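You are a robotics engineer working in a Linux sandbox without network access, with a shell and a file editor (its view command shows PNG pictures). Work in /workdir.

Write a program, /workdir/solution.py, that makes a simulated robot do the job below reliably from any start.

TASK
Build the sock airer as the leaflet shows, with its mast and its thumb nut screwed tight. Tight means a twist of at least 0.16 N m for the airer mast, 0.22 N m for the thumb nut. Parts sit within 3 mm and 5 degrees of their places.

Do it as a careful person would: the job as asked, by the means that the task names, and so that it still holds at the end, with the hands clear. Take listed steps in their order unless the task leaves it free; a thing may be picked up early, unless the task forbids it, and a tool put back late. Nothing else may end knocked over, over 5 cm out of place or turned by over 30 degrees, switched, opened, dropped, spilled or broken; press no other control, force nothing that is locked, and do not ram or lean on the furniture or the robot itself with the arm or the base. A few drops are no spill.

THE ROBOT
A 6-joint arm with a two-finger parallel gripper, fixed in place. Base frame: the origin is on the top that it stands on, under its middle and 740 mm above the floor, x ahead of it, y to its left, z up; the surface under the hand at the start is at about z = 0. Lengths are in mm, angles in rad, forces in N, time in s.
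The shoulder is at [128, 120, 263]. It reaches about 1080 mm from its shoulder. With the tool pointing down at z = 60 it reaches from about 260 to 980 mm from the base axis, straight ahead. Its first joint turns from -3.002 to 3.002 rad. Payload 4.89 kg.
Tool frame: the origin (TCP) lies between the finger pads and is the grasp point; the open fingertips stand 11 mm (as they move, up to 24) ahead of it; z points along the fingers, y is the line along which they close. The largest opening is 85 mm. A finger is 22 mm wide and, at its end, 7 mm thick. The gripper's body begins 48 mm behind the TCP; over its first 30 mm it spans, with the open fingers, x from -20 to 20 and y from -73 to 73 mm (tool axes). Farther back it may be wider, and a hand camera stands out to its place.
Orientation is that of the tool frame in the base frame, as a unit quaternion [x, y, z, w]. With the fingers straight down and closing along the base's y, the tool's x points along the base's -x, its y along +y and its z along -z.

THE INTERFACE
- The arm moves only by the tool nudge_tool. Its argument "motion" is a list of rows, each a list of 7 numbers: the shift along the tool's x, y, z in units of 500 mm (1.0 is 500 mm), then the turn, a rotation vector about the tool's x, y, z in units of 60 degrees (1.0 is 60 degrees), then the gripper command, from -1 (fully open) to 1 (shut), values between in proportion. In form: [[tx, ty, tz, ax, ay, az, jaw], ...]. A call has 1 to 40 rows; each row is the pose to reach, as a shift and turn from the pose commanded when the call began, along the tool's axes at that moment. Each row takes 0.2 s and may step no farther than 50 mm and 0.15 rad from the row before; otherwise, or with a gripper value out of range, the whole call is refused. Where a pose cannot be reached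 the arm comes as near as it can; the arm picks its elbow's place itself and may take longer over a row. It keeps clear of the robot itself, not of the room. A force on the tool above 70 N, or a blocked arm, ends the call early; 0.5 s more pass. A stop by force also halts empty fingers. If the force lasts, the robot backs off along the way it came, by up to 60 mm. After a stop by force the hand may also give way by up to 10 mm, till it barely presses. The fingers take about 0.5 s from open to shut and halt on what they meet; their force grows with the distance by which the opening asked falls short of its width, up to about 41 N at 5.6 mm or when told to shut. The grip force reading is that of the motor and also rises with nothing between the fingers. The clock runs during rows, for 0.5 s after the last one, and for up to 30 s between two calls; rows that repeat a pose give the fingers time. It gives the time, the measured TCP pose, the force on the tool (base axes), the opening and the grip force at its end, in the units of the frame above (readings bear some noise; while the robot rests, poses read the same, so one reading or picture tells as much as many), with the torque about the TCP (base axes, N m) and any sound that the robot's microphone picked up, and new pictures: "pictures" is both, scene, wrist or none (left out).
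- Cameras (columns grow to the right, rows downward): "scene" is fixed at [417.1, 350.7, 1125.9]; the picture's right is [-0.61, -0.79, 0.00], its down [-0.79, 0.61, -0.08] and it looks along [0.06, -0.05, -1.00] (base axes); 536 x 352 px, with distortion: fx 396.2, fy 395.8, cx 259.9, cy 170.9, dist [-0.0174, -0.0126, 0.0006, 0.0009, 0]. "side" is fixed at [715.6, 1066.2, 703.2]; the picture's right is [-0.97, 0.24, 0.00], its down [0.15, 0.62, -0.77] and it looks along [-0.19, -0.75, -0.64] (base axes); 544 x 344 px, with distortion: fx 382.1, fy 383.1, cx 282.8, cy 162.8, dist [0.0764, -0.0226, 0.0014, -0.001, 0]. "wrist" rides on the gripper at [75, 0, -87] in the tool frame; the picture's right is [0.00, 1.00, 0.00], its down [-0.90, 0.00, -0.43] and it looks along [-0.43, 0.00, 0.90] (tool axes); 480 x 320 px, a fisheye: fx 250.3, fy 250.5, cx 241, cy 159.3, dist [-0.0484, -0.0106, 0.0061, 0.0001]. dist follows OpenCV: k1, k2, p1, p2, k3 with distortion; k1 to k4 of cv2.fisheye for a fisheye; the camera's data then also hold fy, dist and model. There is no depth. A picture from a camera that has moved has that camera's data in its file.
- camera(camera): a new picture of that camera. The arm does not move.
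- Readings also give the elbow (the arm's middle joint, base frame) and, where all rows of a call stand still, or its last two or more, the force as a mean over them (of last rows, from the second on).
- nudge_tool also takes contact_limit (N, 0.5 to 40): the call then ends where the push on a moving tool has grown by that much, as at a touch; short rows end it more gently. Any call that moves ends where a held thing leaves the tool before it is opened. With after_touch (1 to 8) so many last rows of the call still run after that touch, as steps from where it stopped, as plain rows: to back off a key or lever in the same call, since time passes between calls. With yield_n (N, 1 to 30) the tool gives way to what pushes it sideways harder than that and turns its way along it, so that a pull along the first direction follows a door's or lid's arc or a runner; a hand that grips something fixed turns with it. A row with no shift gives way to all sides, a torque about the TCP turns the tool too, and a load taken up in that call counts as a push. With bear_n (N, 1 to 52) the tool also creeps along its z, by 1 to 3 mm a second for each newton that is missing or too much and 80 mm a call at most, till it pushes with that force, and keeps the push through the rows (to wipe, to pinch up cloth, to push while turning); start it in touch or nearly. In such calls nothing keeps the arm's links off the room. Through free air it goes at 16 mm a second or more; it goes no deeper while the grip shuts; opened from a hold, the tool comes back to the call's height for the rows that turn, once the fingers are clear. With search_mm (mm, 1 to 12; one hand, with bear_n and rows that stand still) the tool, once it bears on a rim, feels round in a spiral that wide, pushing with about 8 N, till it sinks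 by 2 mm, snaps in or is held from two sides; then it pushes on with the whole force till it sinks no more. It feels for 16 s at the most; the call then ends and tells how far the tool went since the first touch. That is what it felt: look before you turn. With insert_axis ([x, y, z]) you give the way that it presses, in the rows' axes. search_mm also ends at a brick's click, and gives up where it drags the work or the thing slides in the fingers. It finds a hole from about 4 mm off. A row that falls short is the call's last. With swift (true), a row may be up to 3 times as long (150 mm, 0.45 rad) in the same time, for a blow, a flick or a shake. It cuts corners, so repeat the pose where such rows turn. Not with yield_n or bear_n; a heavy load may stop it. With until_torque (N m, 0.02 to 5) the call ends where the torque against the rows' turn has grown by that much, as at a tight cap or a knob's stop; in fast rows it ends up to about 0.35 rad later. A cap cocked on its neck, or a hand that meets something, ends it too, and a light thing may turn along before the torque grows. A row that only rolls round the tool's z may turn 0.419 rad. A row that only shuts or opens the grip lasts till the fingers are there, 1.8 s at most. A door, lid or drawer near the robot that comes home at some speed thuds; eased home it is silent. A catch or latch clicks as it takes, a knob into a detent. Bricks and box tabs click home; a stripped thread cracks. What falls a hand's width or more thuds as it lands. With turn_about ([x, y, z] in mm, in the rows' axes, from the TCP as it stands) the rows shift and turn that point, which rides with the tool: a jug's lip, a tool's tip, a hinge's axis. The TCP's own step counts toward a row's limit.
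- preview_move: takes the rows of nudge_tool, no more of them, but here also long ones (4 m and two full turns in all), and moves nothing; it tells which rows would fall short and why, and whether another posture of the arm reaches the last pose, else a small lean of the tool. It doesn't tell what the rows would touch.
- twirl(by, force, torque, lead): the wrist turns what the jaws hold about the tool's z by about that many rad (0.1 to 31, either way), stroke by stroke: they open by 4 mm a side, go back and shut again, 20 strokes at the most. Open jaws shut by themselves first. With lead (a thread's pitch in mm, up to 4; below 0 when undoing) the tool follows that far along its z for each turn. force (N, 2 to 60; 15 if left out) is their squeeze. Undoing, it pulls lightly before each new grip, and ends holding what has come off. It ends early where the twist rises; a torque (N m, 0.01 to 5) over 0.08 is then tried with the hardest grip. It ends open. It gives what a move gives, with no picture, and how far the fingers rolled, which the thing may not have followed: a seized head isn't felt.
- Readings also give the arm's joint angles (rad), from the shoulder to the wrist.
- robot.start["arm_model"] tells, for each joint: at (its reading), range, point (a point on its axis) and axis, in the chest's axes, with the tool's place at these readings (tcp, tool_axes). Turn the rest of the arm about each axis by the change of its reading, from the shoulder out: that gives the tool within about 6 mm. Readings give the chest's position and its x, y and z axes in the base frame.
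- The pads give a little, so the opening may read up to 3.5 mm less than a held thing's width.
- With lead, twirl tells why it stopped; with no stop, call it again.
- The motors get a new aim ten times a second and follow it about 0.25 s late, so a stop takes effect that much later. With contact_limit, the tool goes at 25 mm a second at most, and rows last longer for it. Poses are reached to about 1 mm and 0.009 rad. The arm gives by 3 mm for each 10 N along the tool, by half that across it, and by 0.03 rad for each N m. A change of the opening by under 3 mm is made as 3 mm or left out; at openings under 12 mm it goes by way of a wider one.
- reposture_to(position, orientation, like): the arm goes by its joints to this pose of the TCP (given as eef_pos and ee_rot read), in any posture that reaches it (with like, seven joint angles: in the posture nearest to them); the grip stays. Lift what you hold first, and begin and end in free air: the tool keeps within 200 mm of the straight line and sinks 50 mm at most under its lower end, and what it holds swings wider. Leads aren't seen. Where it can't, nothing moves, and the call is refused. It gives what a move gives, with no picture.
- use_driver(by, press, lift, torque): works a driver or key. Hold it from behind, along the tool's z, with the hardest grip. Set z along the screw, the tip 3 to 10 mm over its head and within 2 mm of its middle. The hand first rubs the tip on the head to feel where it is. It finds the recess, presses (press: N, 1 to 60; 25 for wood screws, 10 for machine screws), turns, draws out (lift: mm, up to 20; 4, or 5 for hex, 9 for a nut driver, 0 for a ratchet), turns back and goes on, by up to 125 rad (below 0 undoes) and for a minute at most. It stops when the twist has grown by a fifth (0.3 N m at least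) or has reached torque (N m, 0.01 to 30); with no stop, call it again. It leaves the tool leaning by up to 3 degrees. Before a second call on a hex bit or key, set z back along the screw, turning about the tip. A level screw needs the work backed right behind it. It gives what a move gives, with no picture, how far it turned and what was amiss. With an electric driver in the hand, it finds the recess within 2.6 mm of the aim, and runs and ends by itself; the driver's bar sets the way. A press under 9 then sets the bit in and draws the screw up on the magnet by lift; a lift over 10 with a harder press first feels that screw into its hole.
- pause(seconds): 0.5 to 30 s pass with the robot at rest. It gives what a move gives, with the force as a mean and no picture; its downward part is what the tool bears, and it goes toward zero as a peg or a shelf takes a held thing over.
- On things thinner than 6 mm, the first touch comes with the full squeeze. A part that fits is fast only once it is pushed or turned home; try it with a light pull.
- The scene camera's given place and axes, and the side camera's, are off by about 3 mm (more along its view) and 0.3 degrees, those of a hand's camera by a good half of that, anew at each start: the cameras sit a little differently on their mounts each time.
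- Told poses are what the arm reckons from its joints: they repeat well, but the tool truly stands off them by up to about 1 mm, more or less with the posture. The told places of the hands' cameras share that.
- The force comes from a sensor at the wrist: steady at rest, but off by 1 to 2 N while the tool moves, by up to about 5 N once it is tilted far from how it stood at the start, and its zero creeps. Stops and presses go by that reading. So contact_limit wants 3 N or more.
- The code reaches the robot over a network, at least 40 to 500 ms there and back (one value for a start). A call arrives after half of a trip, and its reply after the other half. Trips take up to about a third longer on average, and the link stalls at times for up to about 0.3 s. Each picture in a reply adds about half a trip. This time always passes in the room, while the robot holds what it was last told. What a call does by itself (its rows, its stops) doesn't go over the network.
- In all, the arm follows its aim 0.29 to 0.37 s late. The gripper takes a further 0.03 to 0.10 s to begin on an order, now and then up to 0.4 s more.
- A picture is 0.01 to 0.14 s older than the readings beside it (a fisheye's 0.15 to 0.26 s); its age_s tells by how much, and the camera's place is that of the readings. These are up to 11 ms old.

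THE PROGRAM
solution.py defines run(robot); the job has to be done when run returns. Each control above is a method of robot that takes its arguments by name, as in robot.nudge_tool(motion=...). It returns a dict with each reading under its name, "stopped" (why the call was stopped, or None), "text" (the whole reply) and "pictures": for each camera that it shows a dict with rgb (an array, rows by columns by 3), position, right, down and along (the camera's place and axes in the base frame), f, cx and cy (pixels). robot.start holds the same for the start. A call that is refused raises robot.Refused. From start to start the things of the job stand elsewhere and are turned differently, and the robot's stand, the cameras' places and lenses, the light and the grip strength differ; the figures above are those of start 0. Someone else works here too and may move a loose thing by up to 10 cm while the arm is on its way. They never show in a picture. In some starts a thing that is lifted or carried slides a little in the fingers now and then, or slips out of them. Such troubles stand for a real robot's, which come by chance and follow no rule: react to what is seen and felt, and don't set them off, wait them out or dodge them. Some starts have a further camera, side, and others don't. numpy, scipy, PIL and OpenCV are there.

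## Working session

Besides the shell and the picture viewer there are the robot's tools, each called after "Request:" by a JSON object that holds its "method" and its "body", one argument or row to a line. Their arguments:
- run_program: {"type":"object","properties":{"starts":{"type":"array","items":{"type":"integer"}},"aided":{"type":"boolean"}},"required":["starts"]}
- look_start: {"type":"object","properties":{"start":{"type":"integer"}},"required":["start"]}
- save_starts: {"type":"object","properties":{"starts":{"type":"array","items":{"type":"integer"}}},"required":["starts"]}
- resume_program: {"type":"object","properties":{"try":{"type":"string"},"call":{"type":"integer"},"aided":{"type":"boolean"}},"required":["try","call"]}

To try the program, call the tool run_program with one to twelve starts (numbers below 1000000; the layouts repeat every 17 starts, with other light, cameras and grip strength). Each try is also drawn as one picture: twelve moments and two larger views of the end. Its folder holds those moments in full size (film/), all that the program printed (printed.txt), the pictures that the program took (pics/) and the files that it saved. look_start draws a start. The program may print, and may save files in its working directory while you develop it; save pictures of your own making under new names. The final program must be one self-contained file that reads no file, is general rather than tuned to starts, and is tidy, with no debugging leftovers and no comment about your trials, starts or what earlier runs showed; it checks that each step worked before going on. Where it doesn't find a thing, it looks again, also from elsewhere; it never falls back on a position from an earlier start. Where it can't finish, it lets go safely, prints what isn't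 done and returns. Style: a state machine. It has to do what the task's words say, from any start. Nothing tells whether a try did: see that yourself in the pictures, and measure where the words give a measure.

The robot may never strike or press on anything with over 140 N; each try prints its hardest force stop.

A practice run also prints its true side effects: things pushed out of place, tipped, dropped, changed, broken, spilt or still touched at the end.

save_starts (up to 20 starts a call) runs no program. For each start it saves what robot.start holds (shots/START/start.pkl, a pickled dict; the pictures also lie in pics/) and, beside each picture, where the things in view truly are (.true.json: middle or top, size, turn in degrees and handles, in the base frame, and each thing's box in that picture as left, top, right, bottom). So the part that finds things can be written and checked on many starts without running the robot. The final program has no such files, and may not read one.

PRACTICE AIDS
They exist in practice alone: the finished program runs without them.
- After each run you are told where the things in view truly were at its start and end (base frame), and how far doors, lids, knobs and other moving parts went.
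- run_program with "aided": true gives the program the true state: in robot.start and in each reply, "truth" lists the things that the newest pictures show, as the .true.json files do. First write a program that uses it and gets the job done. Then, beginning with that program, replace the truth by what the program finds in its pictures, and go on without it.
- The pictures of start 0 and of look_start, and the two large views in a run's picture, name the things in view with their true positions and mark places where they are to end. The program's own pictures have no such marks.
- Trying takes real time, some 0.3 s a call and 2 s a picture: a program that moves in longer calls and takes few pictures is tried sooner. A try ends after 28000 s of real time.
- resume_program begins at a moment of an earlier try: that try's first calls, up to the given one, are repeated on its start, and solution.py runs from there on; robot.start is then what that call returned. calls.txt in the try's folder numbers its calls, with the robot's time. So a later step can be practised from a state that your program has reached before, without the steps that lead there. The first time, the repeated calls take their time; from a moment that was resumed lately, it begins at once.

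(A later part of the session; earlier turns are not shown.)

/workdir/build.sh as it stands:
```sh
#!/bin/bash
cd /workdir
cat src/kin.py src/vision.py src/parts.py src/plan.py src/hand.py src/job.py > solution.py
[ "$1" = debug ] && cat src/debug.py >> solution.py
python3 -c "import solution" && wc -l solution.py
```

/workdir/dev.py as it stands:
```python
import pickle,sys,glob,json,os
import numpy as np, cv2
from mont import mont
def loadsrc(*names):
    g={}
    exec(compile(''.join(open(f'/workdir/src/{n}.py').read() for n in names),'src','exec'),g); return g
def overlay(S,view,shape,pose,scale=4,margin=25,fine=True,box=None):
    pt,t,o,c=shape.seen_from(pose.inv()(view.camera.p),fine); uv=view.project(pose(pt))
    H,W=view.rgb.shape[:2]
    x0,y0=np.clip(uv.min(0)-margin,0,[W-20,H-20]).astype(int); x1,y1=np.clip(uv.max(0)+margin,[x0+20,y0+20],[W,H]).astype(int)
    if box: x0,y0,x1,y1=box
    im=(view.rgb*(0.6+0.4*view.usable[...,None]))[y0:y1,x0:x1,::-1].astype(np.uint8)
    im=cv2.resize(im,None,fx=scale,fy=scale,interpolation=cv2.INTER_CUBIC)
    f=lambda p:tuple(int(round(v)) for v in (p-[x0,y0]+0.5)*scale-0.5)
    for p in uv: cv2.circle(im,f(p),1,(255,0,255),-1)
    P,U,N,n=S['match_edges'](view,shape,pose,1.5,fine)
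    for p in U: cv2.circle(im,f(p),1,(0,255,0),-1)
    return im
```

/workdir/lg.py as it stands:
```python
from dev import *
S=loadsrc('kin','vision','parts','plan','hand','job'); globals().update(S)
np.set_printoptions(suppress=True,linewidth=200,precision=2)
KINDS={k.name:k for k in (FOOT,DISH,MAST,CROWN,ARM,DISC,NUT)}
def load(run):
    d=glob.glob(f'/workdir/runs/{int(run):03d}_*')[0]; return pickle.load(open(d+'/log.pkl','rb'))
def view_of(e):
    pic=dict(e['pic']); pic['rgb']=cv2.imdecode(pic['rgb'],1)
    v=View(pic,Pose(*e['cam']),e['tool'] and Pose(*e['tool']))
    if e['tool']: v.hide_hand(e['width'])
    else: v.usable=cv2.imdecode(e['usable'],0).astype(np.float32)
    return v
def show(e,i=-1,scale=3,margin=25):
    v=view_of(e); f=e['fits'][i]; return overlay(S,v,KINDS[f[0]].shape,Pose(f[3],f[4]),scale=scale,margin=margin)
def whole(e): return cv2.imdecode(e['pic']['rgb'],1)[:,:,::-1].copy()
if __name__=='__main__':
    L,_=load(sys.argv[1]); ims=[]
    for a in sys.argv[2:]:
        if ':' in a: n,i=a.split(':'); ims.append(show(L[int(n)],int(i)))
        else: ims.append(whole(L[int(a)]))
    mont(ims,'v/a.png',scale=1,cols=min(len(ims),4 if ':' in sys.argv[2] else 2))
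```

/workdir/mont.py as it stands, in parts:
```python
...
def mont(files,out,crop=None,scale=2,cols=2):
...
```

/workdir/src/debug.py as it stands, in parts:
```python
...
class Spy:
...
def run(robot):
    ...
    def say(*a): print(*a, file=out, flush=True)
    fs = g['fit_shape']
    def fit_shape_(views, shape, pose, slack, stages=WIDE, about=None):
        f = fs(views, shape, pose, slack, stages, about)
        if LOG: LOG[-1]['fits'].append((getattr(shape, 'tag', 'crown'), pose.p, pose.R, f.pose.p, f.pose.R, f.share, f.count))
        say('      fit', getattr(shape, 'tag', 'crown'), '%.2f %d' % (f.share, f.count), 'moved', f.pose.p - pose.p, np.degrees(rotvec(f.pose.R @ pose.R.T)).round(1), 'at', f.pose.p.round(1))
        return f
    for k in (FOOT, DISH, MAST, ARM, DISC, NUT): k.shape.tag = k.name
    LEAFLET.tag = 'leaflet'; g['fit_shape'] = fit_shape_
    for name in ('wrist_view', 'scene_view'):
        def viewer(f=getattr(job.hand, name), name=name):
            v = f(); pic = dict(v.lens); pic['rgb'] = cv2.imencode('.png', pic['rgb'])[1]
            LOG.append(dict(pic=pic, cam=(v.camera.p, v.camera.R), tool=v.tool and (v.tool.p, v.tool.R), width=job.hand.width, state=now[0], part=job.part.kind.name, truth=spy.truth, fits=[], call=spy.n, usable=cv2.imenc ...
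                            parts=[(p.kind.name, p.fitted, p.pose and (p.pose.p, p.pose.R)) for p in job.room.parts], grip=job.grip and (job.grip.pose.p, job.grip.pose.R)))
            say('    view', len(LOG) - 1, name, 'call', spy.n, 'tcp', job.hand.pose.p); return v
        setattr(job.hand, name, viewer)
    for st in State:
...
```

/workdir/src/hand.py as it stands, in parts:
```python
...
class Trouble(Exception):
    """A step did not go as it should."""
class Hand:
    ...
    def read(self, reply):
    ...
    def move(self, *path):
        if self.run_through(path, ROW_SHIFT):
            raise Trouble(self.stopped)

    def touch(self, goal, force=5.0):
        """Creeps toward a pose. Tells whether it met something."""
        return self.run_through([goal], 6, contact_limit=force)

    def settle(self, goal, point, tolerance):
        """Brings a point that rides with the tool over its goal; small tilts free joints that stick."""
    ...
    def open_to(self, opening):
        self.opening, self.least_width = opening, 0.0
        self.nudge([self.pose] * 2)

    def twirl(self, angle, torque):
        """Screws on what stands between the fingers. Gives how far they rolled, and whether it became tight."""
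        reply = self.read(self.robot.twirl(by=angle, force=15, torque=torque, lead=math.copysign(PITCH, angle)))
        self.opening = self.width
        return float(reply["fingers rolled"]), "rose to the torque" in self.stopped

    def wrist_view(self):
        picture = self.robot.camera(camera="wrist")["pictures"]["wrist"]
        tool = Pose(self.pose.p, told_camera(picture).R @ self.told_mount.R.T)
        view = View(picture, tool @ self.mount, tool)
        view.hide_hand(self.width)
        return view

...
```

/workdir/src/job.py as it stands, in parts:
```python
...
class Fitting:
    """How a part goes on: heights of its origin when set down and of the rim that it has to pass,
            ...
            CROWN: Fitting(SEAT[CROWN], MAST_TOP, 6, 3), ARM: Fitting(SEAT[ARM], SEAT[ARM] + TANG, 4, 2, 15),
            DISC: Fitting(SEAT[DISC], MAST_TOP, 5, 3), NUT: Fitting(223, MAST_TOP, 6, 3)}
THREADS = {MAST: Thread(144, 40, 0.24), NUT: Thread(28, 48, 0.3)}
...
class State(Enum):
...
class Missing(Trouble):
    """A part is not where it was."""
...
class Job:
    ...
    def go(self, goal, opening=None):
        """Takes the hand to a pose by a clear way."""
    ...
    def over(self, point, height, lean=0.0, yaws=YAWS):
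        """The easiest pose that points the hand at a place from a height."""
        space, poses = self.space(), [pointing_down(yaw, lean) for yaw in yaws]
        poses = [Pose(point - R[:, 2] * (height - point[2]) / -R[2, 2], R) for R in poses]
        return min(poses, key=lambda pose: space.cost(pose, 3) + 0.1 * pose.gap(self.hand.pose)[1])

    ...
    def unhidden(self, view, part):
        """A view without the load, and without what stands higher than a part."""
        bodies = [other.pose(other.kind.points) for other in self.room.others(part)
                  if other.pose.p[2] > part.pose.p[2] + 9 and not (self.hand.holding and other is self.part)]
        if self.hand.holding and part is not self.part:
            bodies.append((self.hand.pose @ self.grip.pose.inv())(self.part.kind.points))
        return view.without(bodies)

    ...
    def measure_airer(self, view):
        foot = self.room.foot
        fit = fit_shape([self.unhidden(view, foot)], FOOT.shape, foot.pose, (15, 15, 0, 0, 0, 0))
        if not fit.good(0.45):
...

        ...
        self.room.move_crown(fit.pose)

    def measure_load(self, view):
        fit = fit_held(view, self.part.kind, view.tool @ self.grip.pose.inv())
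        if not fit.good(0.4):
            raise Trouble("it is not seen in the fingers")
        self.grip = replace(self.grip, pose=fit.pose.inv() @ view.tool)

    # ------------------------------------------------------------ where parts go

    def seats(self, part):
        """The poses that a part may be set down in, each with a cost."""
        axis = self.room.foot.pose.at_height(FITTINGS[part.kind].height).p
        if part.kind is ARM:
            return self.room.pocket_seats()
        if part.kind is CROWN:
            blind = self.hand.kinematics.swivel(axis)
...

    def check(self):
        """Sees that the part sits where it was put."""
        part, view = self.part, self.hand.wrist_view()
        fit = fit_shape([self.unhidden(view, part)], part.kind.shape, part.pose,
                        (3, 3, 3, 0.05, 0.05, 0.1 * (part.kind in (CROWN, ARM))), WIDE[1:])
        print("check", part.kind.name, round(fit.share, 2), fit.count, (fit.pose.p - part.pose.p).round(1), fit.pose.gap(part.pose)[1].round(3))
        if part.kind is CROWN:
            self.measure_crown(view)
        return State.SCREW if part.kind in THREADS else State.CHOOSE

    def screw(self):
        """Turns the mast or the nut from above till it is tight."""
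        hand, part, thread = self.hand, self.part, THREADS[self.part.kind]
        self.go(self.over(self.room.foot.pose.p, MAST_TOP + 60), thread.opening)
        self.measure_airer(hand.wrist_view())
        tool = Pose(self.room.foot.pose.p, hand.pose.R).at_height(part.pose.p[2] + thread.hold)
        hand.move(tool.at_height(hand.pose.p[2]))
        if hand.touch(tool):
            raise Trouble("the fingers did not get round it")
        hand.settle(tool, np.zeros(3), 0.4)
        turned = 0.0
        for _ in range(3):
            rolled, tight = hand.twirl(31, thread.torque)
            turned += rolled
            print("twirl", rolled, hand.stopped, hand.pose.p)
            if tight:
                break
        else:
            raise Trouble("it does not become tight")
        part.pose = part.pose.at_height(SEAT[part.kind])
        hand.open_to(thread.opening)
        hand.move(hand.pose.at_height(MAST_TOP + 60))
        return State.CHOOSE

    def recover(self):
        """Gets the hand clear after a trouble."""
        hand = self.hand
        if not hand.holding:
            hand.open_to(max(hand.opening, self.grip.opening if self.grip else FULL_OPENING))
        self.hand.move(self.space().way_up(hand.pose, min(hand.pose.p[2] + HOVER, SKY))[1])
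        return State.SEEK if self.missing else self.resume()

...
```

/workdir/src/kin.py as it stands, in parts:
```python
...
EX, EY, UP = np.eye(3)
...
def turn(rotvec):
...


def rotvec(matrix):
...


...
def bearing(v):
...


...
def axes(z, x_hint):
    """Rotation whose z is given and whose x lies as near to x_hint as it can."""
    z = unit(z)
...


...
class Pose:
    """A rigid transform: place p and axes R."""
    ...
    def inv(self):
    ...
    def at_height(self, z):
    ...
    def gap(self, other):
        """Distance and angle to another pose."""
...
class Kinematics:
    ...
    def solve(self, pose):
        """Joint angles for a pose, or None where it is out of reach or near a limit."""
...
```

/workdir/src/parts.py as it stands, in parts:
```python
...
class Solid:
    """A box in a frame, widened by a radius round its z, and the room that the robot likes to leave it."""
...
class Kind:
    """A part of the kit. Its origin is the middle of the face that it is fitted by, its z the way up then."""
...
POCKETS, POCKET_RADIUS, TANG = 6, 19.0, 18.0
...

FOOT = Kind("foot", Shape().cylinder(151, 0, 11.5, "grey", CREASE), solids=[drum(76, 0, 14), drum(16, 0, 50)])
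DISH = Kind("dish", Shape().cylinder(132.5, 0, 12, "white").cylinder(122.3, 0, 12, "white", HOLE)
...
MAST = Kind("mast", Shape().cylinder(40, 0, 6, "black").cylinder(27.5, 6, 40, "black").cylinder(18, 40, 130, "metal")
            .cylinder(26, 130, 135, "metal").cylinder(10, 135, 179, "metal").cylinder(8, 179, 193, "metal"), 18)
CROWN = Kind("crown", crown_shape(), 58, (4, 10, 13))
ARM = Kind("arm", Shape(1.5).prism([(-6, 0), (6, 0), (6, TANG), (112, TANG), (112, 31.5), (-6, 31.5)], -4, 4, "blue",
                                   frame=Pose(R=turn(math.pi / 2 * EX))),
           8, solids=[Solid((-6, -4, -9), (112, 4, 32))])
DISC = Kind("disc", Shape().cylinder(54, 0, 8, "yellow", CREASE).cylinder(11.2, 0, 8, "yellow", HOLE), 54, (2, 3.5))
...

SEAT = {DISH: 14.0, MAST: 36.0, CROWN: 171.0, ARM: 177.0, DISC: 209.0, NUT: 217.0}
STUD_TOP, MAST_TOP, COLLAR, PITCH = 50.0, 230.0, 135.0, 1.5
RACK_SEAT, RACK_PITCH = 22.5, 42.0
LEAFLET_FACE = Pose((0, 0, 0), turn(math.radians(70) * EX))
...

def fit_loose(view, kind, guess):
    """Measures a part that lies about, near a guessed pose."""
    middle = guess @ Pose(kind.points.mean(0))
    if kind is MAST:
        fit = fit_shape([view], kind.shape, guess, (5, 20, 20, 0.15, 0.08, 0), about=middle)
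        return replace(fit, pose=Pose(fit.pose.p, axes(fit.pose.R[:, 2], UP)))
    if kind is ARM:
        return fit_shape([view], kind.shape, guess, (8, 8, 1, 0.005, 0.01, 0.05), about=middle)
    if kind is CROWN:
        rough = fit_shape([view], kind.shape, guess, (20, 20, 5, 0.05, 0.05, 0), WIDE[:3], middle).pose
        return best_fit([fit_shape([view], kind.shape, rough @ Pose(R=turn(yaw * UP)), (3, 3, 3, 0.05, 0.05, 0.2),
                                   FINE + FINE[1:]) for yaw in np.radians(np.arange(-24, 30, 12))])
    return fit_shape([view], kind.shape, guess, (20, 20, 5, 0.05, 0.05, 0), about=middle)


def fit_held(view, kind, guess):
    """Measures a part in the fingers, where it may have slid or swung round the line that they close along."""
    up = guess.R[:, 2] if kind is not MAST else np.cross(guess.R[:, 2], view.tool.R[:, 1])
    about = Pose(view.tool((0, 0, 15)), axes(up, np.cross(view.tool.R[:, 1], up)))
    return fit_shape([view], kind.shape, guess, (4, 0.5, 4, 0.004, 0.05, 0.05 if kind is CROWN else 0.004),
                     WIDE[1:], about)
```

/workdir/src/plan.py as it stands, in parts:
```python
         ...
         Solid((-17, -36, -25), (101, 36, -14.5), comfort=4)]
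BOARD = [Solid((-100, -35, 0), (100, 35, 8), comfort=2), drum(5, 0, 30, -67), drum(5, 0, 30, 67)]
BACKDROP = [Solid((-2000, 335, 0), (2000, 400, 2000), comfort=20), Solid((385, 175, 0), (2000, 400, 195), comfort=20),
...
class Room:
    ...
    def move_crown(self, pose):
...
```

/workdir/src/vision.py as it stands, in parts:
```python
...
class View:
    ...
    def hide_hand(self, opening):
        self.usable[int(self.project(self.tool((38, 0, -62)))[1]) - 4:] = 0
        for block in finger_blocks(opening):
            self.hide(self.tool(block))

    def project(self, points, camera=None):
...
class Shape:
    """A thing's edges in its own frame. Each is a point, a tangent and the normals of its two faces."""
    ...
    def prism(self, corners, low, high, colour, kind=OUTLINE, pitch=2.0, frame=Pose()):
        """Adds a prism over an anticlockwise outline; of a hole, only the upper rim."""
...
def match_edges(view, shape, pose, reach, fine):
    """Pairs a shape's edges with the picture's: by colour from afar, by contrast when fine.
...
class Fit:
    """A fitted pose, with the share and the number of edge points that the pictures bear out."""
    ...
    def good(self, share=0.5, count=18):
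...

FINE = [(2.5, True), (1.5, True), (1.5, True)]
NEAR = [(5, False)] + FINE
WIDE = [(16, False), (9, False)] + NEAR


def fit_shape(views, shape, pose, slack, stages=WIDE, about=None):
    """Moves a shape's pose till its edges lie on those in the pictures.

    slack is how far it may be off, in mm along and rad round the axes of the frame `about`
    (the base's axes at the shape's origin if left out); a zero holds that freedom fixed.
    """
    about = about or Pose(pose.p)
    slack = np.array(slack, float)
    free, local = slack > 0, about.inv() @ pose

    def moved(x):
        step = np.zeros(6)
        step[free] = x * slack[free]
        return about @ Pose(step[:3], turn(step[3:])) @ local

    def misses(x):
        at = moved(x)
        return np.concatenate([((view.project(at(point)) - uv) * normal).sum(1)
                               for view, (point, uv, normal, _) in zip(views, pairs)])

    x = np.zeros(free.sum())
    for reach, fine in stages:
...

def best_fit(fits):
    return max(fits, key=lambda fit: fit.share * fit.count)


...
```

View /workdir/v/a.png

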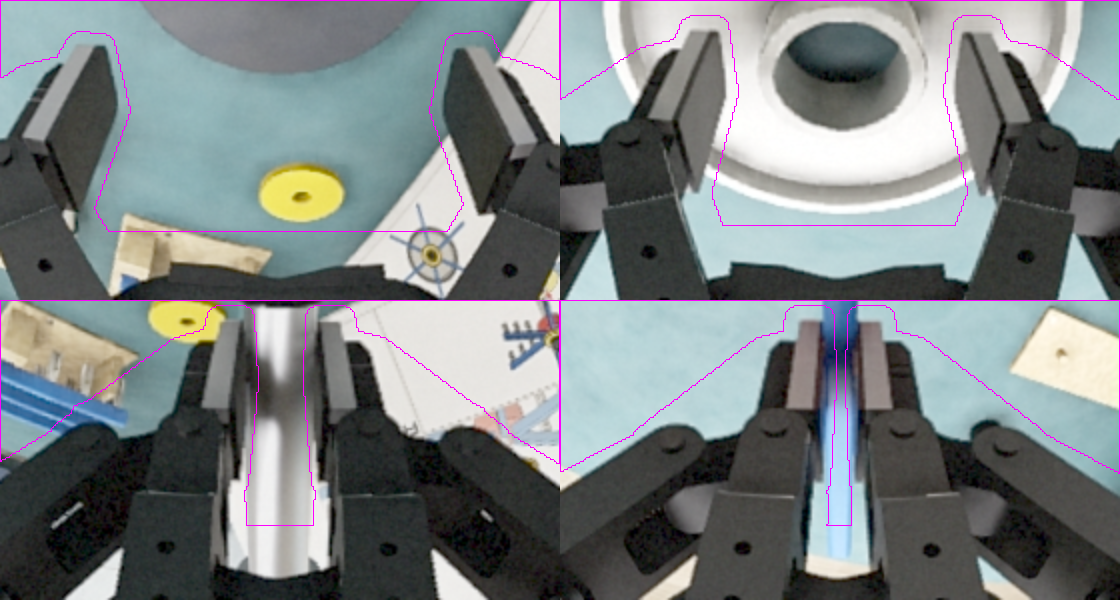

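View /workdir/v/b.png

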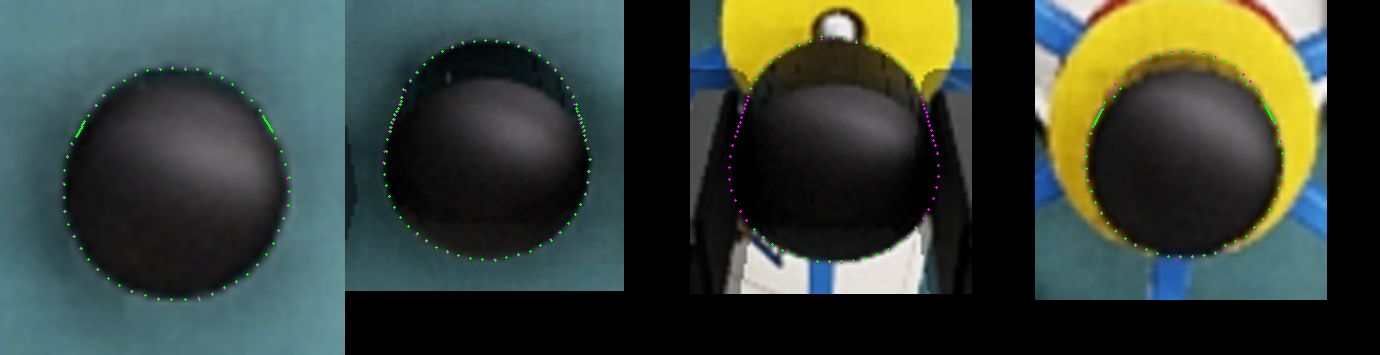

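```bash
cd /workdir; python3 - <<'EOF'
v=open('src/vision.py').read()
v=v.replace("self.tool((38, 0, -62))","self.tool((30, 0, -62))")
v=v.replace('''    (the base's axes at the shape's origin if left out); a zero holds that freedom fixed.
    """''','''    (the base's axes at the shape's origin if left out); a zero holds that freedom fixed.
    Blur may widen the whole outline by a fraction of a pixel, which is fitted too.
    """''')
v=v.replace("step[free] = x * slack[free]","step[free] = x[1:] * slack[free]")
v=v.replace('''        return np.concatenate([((view.project(at(point)) - uv) * normal).sum(1)
                               for view, (point, uv, normal, _) in zip(views, pairs)])

    x = np.zeros(free.sum())''','''        return np.concatenate([((view.project(at(point)) - uv) * normal).sum(1) + 0.3 * x[0]
                               for view, (point, uv, normal, _) in zip(views, pairs)])

    x = np.zeros(1 + free.sum())''')
open('src/vision.py','w').write(v)
p=open('src/parts.py').read()
p=p.replace('''ARM = Kind("arm", Shape(1.5).prism([(-6, 0), (6, 0), (6, TANG), (112, TANG), (112, 31.5), (-6, 31.5)], -4, 4, "blue",
                                   frame=Pose(R=turn(math.pi / 2 * EX))),
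           8, solids=[Solid((-6, -4, -9), (112, 4, 32))])''','''ARM = Kind("arm", arm_shape([(-6, 0), (6, 0), (6, TANG)]), 8, solids=[Solid((-6, -4, -9), (112, 4, 32))])
BAR = arm_shape([(-6, TANG - 1.5), (20, TANG)])''')
p=p.replace('''FOOT = Kind(''','''def arm_shape(tang):
    """An arm, or what shows of it, from the outline of its tang; the bar runs along x."""
    return Shape(1.5).prism([*tang, (112, TANG), (112, 31.5), (-6, 31.5)], -4, 4, "blue", frame=Pose(R=turn(math.pi / 2 * EX)))


FOOT = Kind(''')
a=p.index('def fit_loose'); 
p=p[:a]+'''def fit_loose(view, kind, guess):
    """Measures a part that lies about, near a guessed pose."""
    middle = guess @ Pose(kind.points.mean(0))
    if kind is MAST:
        fit = fit_shape([view], kind.shape, guess, (5, 20, 20, 0.15, 0.08, 0), about=middle)
        return replace(fit, pose=Pose(fit.pose.p, axes(fit.pose.R[:, 2], UP)))
    if kind is ARM:
        return fit_shape([view], BAR, guess, (8, 8, 0, 0, 0, 0.05), about=middle)
    fit = fit_shape([view], kind.shape, guess, (20, 20, 5, 0.06, 0.06, 0), about=middle)
    for level in (0, BOARD_TOP):
        if abs(fit.pose.p[2] - level) < 4 and fit.pose.R[2, 2] > math.cos(0.08):
            flat = Pose(fit.pose.p, axes(UP, fit.pose.R[:, 0])).at_height(level)
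            fit = fit_shape([view], kind.shape, flat, (3, 3, 0, 0, 0, 0), NEAR)
            break
    if kind is CROWN:
        turned = [fit.pose @ Pose(R=turn(yaw * UP)) for yaw in np.radians(np.arange(-24, 30, 12))]
        return best_fit([fit_shape([view], kind.shape, pose, (1, 1, 0, 0, 0, 0.2), FINE + FINE[1:], pose) for pose in turned])
    return fit


def fit_held(view, kind, guess):
    """Measures a part in the fingers, where it may have slid, or swung round the line that they close along."""
    up = guess.R[:, 2] if kind is not MAST else np.cross(guess.R[:, 2], view.tool.R[:, 1])
    about = Pose(view.tool((0, 0, 15)), axes(up, np.cross(view.tool.R[:, 1], up)))
    yaw = 0.05 if kind is CROWN else 0.004
    firm = fit_shape([view], kind.shape, guess, (1, 0.5, 0.3, 0.004, 0.004, yaw), FINE, about)
    slid = fit_shape([view], kind.shape, guess, (3, 0.5, 3, 0.004, 0.04, yaw), WIDE[1:], about)
    return slid if slid.count > 1.1 * firm.count or slid.pose.gap(guess)[0] > 2.5 else firm


def fit_seated(view, kind, guess, play=3.0):
    """Measures a part on the airer, where it may stand off its axis by some play."""
    shape, about = (BAR, guess @ Pose(TANG * UP)) if kind is ARM else (kind.shape, guess)
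    tilt = {ARM: 0.06, CROWN: 0.03}.get(kind, 0.005 * play)
    return fit_shape([view], shape, guess, (play, play, 4, tilt, tilt, 0.1 * (kind in (CROWN, ARM))), WIDE[1:], about)
'''
p=p.replace("RACK_SEAT, RACK_PITCH = 22.5, 42.0","RACK_SEAT, BOARD_TOP = 22.5, 8.0").replace("NUT: 217.0}","NUT: 217.5}")
p=p.replace("STUD_TOP, MAST_TOP, COLLAR, PITCH = 50.0, 230.0, 135.0, 1.5","STUD_TOP, MAST_TOP, PITCH = 50.0, 230.0, 1.5")
open('src/parts.py','w').write(p)
q=open('src/plan.py').read()
q=q.replace("(100, 35, 8), comfort=2)","(100, 35, BOARD_TOP), comfort=2)")
open('src/plan.py','w').write(q)
EOF
cat > t14.py <<'EOF'
from lg import *
L,_=load(sys.argv[1])
for i,e in enumerate(L):
    if not e['fits']: continue
    f=e['fits'][0]; k=KINDS.get(f[0]); g=Pose(f[1],f[2]); v=view_of(e)
    if k in (None,FOOT) : continue
    T=[t for t in e['truth'] or [] if t['name'].endswith(k.name)]
    fn={'GRASP':fit_loose,'AIM':fit_held,'CHECK':fit_seated}[e['state']]
    r=fn(v,k,g); mid=r.pose({'mast':(0,0,97),'arm':(53,0,11),'nut':(0,0,12.5)}.get(k.name,(0,0,k.height/2)))
    t=min(T,key=lambda t:np.linalg.norm(mid-t['centre'])) if T else None
    print(i,e['state'],k.name,'%.2f %3d'%(r.share,r.count),'d',(r.pose.p-g.p)@g.R,np.degrees(rotvec(g.R.T@r.pose.R)).round(1),'err',t and ((mid-t['centre'])@g.R).round(1))
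EOF
python3 t14.py 24
```

```text
11 GRASP dish 1.00 265 d [-1.24 -0.43  0.  ] [0. 0. 0.] err [-0.7  0.1 -0.2]
12 GRASP dish 0.77 170 d [ 0.19 -0.05 -0.12] [-0.1 -0.3  0. ] err [-0.5  0.  -0.3]
13 AIM dish 0.96 193 d [ 0.33 -0.13  0.48] [ 0.2  0.2 -0. ] err [-0.2 -0.   0.1]
14 CHECK dish 1.00 239 d [-0.32  0.42  0.42] [0.1 0.3 0. ] err [-0.2  0.2  0.2]
15 GRASP mast 0.80 218 d [2.16 0.4  3.43] [ 1.4 -0.1 -0.1] err [1.8 1.3 0.8]
16 GRASP mast 0.49  89 d [-0.03  0.02 -0.21] [-1.3  0.8  0.1] err [1.7 3.6 0.3]
17 AIM mast 0.83  97 d [ 0.13 -0.15  0.02] [-0.4 -0.1  0. ] err [ 2.   1.3 -0.6]
18 CHECK mast 0.90 222 d [-0.63  0.2  -0.77] [-0.4  0.2  0. ] err [ 0.8  1.  -0.8]
20 GRASP crown 0.98 279 d [-5.37 -7.03  0.  ] [ 0.   0.  -4.5] err [-0.8 -0.2 -0. ]
21 GRASP crown 0.99 283 d [ 0.3   0.17 -0.78] [-0.6  0.2 -0.2] err [-0.7 -0.1  0. ]
22 AIM crown 1.00 221 d [ 0.66  0.27 -0.62] [-0.1  0.2  0. ] err [-0.9  0.4  0.7]
23 CHECK crown 0.93 267 d [-0.05  0.23 -0.12] [ 0.3 -0.3 -0.1] err [-0.3  0.1 -0.1]
24 GRASP arm 0.83 114 d [-2.37 -0.55  0.  ] [ 0.   0.  -0.6] err [-2.1 -0.9 -0.5]
25 GRASP arm 0.92 127 d [-0.71 -0.31  0.  ] [0.  0.  0.2] err [-2.6 -1.1 -0.3]
26 GRASP arm 0.99 136 d [-6.13 -0.08 -0.  ] [-0.   0.   0.3] err [-2.5 -1.   0.1]
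27 GRASP arm 0.91 125 d [-3.49  0.28  0.  ] [-0.  -0.  -0.4] err [-2.5 -1.1 -0.6]
28 AIM arm 0.93  65 d [-5.02  0.14  0.61] [ 0.   0.6 -0. ] err [-0.3 -0.1  0.4]
29 CHECK arm 0.72  98 d [-1.58  0.26 -1.31] [2.  3.7 0.1] err [-0.3 -1.3 -1. ]
30 GRASP arm 0.87 120 d [-3.08  0.6   0.  ] [ 0.   0.  -1.1] err [-2.1 -0.5 -0.5]
31 GRASP arm 0.80 111 d [-0.26 -0.51  0.  ] [ 0.  -0.   0.1] err [-2.  -1.  -0.2]
32 GRASP arm 0.91 126 d [-5.99  0.31  0.  ] [ 0.   0.  -0.1] err [-1.8 -0.9  0.2]
33 GRASP arm 0.83 115 d [-0.19 -0.27  0.  ] [ 0.  -0.   0.2] err [-2.2 -0.9  0.9]
34 GRASP arm 0.90 124 d [-6.72  0.18  0.  ] [-0.  -0.   0.1] err [-2.6 -0.7  1.3]
35 GRASP arm 0.91 125 d [-2.95 -0.26  0.  ] [ 0.   0.  -0.1] err [-2.1 -1.1  0.7]
36 AIM arm 0.85  55 d [-3.97  0.09 -0.09] [ 0.   0.8 -0.2] err [-0.6  0.3  0.8]
37 CHECK arm 0.91 126 d [1.83 0.16 1.71] [-0.2  1.7 -0.2] err [ 1.2 -0.2  5.5]
38 GRASP arm 0.99 137 d [-2.54 -0.04  0.  ] [ 0.   0.  -0.2] err [-2.2 -0.3 -0.5]
39 GRASP arm 0.91 125 d [-0.67  0.5  -0.  ] [ 0.  -0.  -0.5] err [-2.4 -0.3 -0.5]
40 GRASP arm 0.86 119 d [-6.4  -0.12 -0.  ] [ 0. -0.  0.] err [-2.4 -0.4 -0.4]
41 GRASP arm 0.88 121 d [-3.46 -0.12 -0.  ] [-0.  -0.   0.2] err [-2.2 -0.3 -1.4]
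42 AIM arm 0.78  53 d [-4.75  0.01 -1.14] [ 0.1 -1.4 -0.3] err [ 0.6 -0.8 -0.2]
43 CHECK arm 0.77 106 d [0.61 1.22 1.42] [-1.1 -1.8  3.5] err [ 0.6 -0.7  7.3]
44 GRASP arm 0.96 133 d [-0.95 -1.39  0.  ] [0.  0.  0.8] err [-1.7 -0.6 -0.5]
45 GRASP arm 0.89 123 d [-3.92 -0.29 -0.  ] [0.  0.  0.1] err [-1.7 -0.7 -1. ]
46 AIM arm 0.94  65 d [-5.25  0.22 -0.  ] [ 0.  -0.8  0.3] err [-1.1  1.1  0. ]
47 CHECK arm 0.91 125 d [ 0.83 -0.43  0.53] [ 0.2  6.2 -0.6] err [ 1.1  0.5 -0.7]
48 GRASP arm 0.87 120 d [-0.43 -2.25 -0.  ] [0.  0.  0.9] err [-2.8 -1.1 -0.5]
49 GRASP arm 0.76 105 d [-0.94  0.35  0.  ] [-0.   0.  -0.1] err [-3.2 -0.8 -0.1]
50 GRASP arm 0.94 130 d [-6.23 -0.06 -0.  ] [-0.   0.   0.7] err [-2.8 -0.6 -0.7]
51 GRASP arm 0.91 125 d [-0.18 -0.36 -0.  ] [ 0. -0.  0.] err [-2.9 -0.8 -0.2]
52 GRASP arm 0.86 118 d [-6.16  0.3  -0.  ] [ 0.  -0.   0.2] err [-2.7 -0.4  0.1]
53 GRASP arm 0.84 116 d [-3.17 -0.4  -0.  ] [-0.  -0.  -0.2] err [-2.7 -1.  -0.4]
54 AIM arm 0.96  64 d [-3.86  0.14 -0.35] [0.  0.2 0.2] err [1.3 1.5 0.1]
55 CHECK arm 0.75 103 d [ 0.78  0.26 -0.25] [1.  2.2 2.1] err [ 1.3  0.6 -1.7]
56 GRASP arm 0.91 124 d [-1.37 -2.7   0.  ] [0.  0.  1.3] err [-2.8 -0.4 -0.5]
57 GRASP arm 0.94 130 d [-3.38  0.05  0.  ] [-0.   0.  -0.1] err [-2.2 -0.4 -1.2]
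58 AIM arm 0.88  59 d [-5.14  0.07 -0.59] [ 0.  -0.8 -0.2] err [-0.7 -1.3 -0.8]
59 CHECK arm 0.92 127 d [-1.28  0.14 -1.31] [-0.6  0.9  0.2] err [-1.7 -1.1 -0.3]
60 GRASP disc 0.89 127 d [0.57 1.25 0.  ] [0. 0. 0.] err [-1.7  1.1  0. ]
61 GRASP disc 0.97 138 d [-0.57  0.19  0.52] [1.3 1.3 0. ] err [-2.   1.1  0.1]
62 AIM disc 0.93  99 d [-0.3   0.11 -0.11] [-0. -0.  0.] err [-0.5  0.2 -1.8]
63 CHECK disc 0.82 117 d [-1.04  1.07  2.38] [-0.  -0.1  0. ] err [-1.5  0.8  1.4]
64 GRASP nut 1.00  71 d [-3.21  4.19  0.  ] [0. 0. 0.] err [-1.7 -0.3 -0.5]
65 GRASP nut 0.93  66 d [ 0.24 -0.45 -1.64] [0.1 0.8 0. ] err [-1.5 -0.5 -0.5]
66 AIM nut 1.00  33 d [-0.8   0.1  -0.11] [-0. -0.  0.] err [-1.7  0.7  2.1]
67 AIM nut 1.00  36 d [ 0.25 -0.19 -3.73] [-0.2 -0.8 -0. ] err [-1.7  0.   1.1]
68 AIM nut 0.97  35 d [-0.19  0.03 -0.03] [-0. -0. -0.] err [-1.7  0.5  0.5]
69 AIM nut 1.00  38 d [ 0.12 -0.04 -3.3 ] [-0.2 -0.7 -0. ] err [-1.1  0.6  1. ]
70 CHECK nut 0.96  68 d [-0.34  0.12  1.03] [ 0.  -0.4  0. ] err [-0.8 -0.2 -0.5]
```

```bash
cd /workdir; cat > t15.py <<'EOF'
from lg import *
L,_=load(sys.argv[1]); ims=[]
for i in map(int,sys.argv[2:]):
    e=L[i]; f=e['fits'][0]; k=KINDS.get(f[0]); g=Pose(f[1],f[2]); v=view_of(e)
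    fn={'GRASP':fit_loose,'AIM':fit_held,'CHECK':fit_seated}[e['state']]; r=fn(v,k,g); print(i,r.share,r.count)
    ims.append(overlay(S,v,BAR if k is ARM and e['state']!='AIM' else k.shape,r.pose,scale=3,margin=15))
mont(ims,'v/a.png',scale=1,cols=len(ims))
EOF
python3 t15.py 24 15 16 17 18
```

```text
15 0.7956204379562044 218
16 0.49444444444444446 89
17 0.8290598290598291 97
18 0.8951612903225806 222
```

View /workdir/v/a.png

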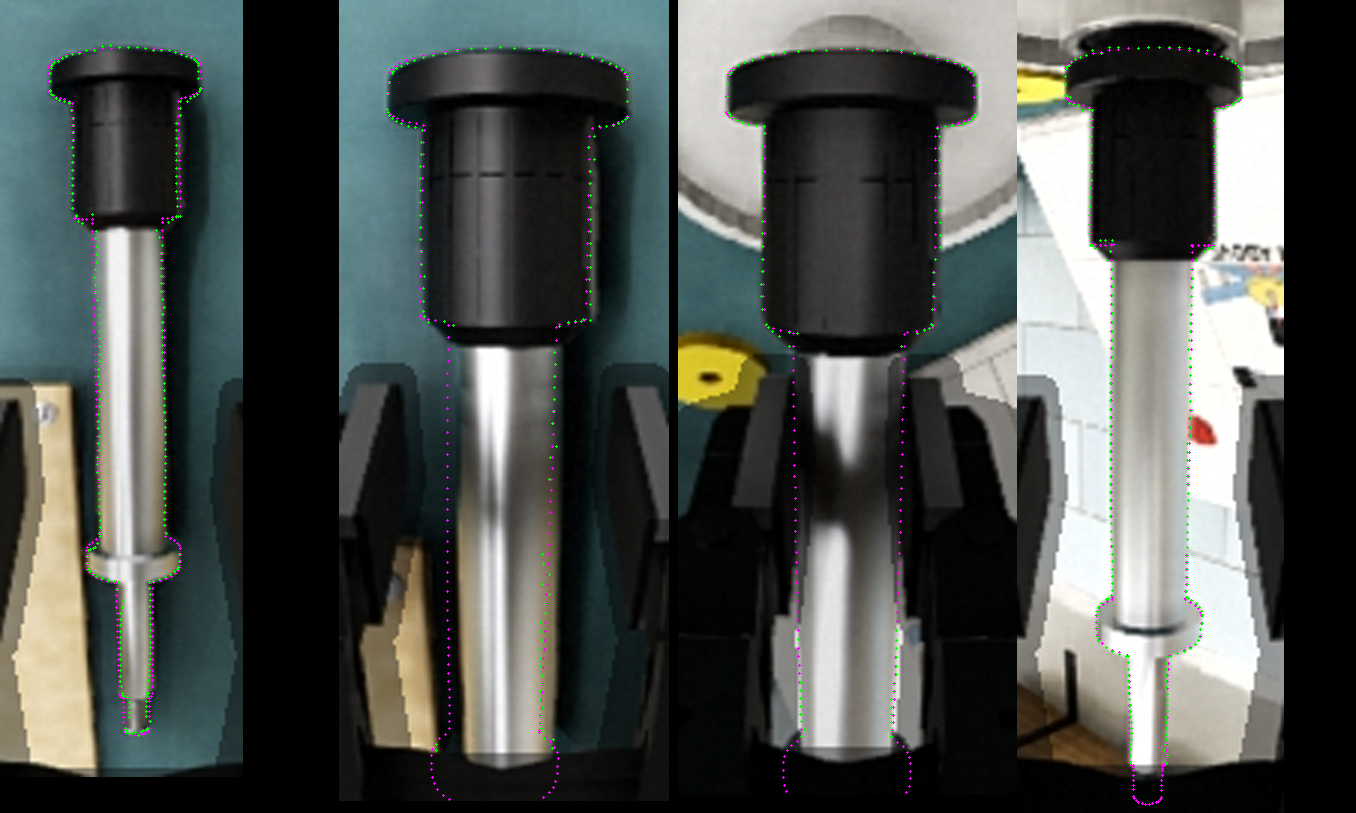

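```bash
cd /workdir; python3 - <<'EOF'
import re
v=open('src/vision.py').read()
a=v.index('def fit_shape('); b=v.index('def best_fit')
v=v[:a]+'''def fit_shape(view, shape, pose, slack, stages=WIDE, about=None):
    """Moves a shape's pose till its edges lie on those in a picture.

    slack is how far it may be off, in mm along and rad round the axes of the frame `about`
    (the base's axes at the shape's origin if left out); a zero holds that freedom fixed.
    Blur may widen the whole outline by a fraction of a pixel, which is fitted too.
    """
    about = about or Pose(pose.p)
    slack = np.array(slack, float)
    free, local = slack > 0, about.inv() @ pose

    def moved(x):
        step = np.zeros(6)
        step[free] = x[1:] * slack[free]
        return about @ Pose(step[:3], turn(step[3:])) @ local

    def misses(x, point, uv, normal):
        return ((view.project(moved(x)(point)) - uv) * normal).sum(1) + 0.3 * x[0]

    def descend(steps):
        x = np.zeros(1 + free.sum())
        for reach, fine in steps:
            *pairs, sought = match_edges(view, shape, moved(x), reach, fine)
            if len(pairs[0]) < 8:
                return Fit(moved(x), 0.0, 0)
            for _ in range(4):
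                miss = misses(x, *pairs)
                slope = np.array([(misses(x + 1e-3 * e, *pairs) - miss) / 1e-3 for e in np.eye(len(x))])
                weighted = slope / (1 + (miss / (0.3 * reach)) ** 2) / (0.5 * reach) ** 2
                x = x - np.linalg.solve(weighted @ slope.T + np.eye(len(x)), weighted @ miss + x)
        count = int((np.abs(misses(x, *pairs)) < 0.9).sum())
        return Fit(moved(x), count / sought, count)

    fit = descend(stages)
    if fit.share < 0.85 and stages is not FINE:
        fit = max(fit, descend(FINE), key=lambda option: option.count * (1.1 if option is fit else 1))
    return fit


'''+v[b:]
v=v.replace("FINE = [(2.5, True), (1.5, True), (1.5, True)]","FINE = [(3, True), (2, True), (1.5, True), (1.5, True)]")
v=v.replace("NEAR = [(5, False)] + FINE","NEAR = [(9, False), (5, False)] + FINE").replace("WIDE = [(16, False), (9, False)] + NEAR","WIDE = [(16, False)] + NEAR")
open('src/vision.py','w').write(v)
for f in ('parts','plan','job'):
    p=open(f'src/{f}.py').read()
    p=p.replace('fit_shape([view],','fit_shape(view,').replace('WIDE[1:]','NEAR').replace('FINE + FINE[1:]','FINE')
    p=re.sub(r'fit_shape\(\[(self\.unhidden\(view, \w+\))\],',r'fit_shape(\1,',p)
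    open(f'src/{f}.py','w').write(p)
j=open('src/job.py').read()
j=j.replace("NUT: Fitting(223,","NUT: Fitting(226,")
a=j.index('    def check(self):'); b=j.index('    def recover(self):')
j=j[:a]+'''    def check(self):
        """Sees that the part sits where it was put."""
        part = self.part
        fit = self.see_seated(part, 3.0)
        offset, tilt = fit.pose.gap(part.pose)
        if part.kind is CROWN:
            self.room.move_crown(fit.pose)
        if offset > 6 or fit.pose.R[2, 2] < math.cos(0.2):
            part.pose, part.fitted = fit.pose, False
            raise Trouble("it has not stayed in its seat")
        return State.SCREW if part.kind in THREADS else State.CHOOSE

    def screw(self):
        """Turns the mast or the nut from above till it is tight."""
        hand, part, thread = self.hand, self.part, THREADS[self.part.kind]
        self.go(self.over(self.room.foot.pose.p, MAST_TOP + 60), thread.opening)
        self.measure_airer(hand.wrist_view())
        tool = Pose(self.room.foot.pose.p, hand.pose.R).at_height(part.pose.p[2] + thread.hold)
        hand.move(tool.at_height(hand.pose.p[2]))
        if hand.touch(tool):
            raise Trouble("the fingers did not get round it")
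        hand.settle(tool, np.zeros(3), 0.4)
        for _ in range(5):
            rolled, tight = hand.twirl(31, thread.torque)
            print("twirl", rolled, hand.stopped, hand.pose.p)
            part.pose = part.pose.at_height(max(part.pose.p[2] - PITCH * rolled / (2 * math.pi), SEAT[part.kind]))
            if tight:
                break
        hand.open_to(thread.opening)
        hand.move(hand.pose.at_height(MAST_TOP + 60))
        if not tight:
            raise Trouble("it does not become tight")
        self.measure_airer(hand.wrist_view())
        standing = self.see_seated(part, 0.3).pose.p[2] - SEAT[part.kind]
        print("standing", part.kind.name, round(standing, 1), part.pose.p)
        part.pose = part.pose.at_height(SEAT[part.kind])
        return State.CHOOSE

'''+j[b:]
j=j.replace('''    # ------------------------------------------------------------ where parts go''','''    def see_seated(self, part, play):
        """Measures a part on the airer, from other sides if it does not show from here."""
        for attempt in range(3):
            if attempt:
                yaw = bearing(self.hand.pose.R[:, 0]) + 2
                self.go(self.over(part.middle, part.pose.p[2] + part.kind.height + 70, 0, (yaw, yaw + 0.5)))
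            view = self.hand.wrist_view()
            fit = fit_seated(self.unhidden(view, part), part.kind, part.pose, play)
            if fit.good(0.45):
                return fit
        part.fitted = False
        raise Missing(part)

    # ------------------------------------------------------------ where parts go''')
open('src/job.py','w').write(j)
d=open('src/debug.py').read()
d=d.replace("def fit_shape_(views,","def fit_shape_(view,").replace("fs(views,","fs(view,").replace("LEAFLET.tag = 'leaflet';","LEAFLET.tag = 'leaflet'; BAR.tag = 'arm';")
open('src/debug.py','w').write(d)
EOF
python3 t14.py 24 | sed -n '1,12p;48,60p'; ./build.sh debug
```

```text
11 GRASP dish 1.00 265 d [-1.24 -0.43  0.  ] [0. 0. 0.] err [-0.7  0.1 -0.2]
12 GRASP dish 0.76 170 d [ 0.19 -0.05 -0.12] [-0.1 -0.3  0. ] err [-0.5  0.  -0.3]
13 AIM dish 0.96 193 d [ 0.32 -0.13  0.48] [ 0.2  0.2 -0. ] err [-0.2 -0.   0.1]
14 CHECK dish 1.00 238 d [-0.32  0.42  0.42] [0.1 0.3 0. ] err [-0.2  0.2  0.2]
15 GRASP mast 0.78 215 d [2.25 0.36 3.44] [ 1.4 -0.1 -0.1] err [1.8 1.3 0.8]
16 GRASP mast 0.76 135 d [-0.03  0.12 -0.04] [ 0.   1.1 -0. ] err [2.3 1.4 0.5]
17 AIM mast 0.81  95 d [ 0.15 -0.16  0.02] [-0.4 -0.1  0. ] err [ 2.   1.3 -0.5]
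18 CHECK mast 0.90 224 d [-0.66  0.2  -0.77] [-0.4  0.3  0. ] err [ 0.8  1.  -0.8]
20 GRASP crown 0.98 279 d [-5.37 -7.03  0.  ] [ 0.   0.  -4.5] err [-0.8 -0.2 -0. ]
21 GRASP crown 0.99 283 d [ 0.3   0.17 -0.78] [-0.6  0.2 -0.2] err [-0.7 -0.1  0. ]
22 AIM crown 1.00 221 d [ 0.66  0.27 -0.62] [-0.1  0.2  0. ] err [-0.9  0.4  0.7]
23 CHECK crown 0.94 268 d [-0.05  0.23 -0.11] [ 0.3 -0.3 -0.1] err [-0.3  0.1 -0.1]
59 CHECK arm 0.92 127 d [-1.37  0.19 -1.22] [-0.6  0.9  0.1] err [-1.8 -1.1 -0.3]
60 GRASP disc 0.89 126 d [0.57 1.25 0.  ] [0. 0. 0.] err [-1.7  1.1  0. ]
61 GRASP disc 0.97 138 d [-0.57  0.19  0.52] [1.3 1.3 0. ] err [-2.   1.1  0.1]
62 AIM disc 0.93  99 d [-0.3   0.11 -0.11] [-0. -0.  0.] err [-0.5  0.2 -1.8]
63 CHECK disc 0.82 117 d [-1.04  1.07  2.4 ] [-0.  -0.1  0. ] err [-1.5  0.8  1.4]
64 GRASP nut 1.00  71 d [-3.21  4.19  0.  ] [0. 0. 0.] err [-1.7 -0.3 -0.5]
65 GRASP nut 0.90  64 d [ 0.24 -0.45 -1.64] [0.1 0.8 0. ] err [-1.5 -0.5 -0.5]
66 AIM nut 1.00  33 d [-0.8   0.1  -0.11] [-0. -0.  0.] err [-1.7  0.7  2.2]
67 AIM nut 1.00  36 d [ 0.26 -0.19 -3.75] [-0.2 -0.8 -0. ] err [-1.7  0.   1. ]
68 AIM nut 0.97  35 d [-0.19  0.03 -0.03] [-0. -0. -0.] err [-1.7  0.5  0.5]
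69 AIM nut 1.00  37 d [ 0.12 -0.05 -3.3 ] [-0.2 -0.7 -0. ] err [-1.1  0.6  1. ]
70 CHECK nut 0.96  68 d [-0.34  0.13  1.05] [ 0.  -0.4  0. ] err [-0.8 -0.2 -0.5]
1573 solution.py
```

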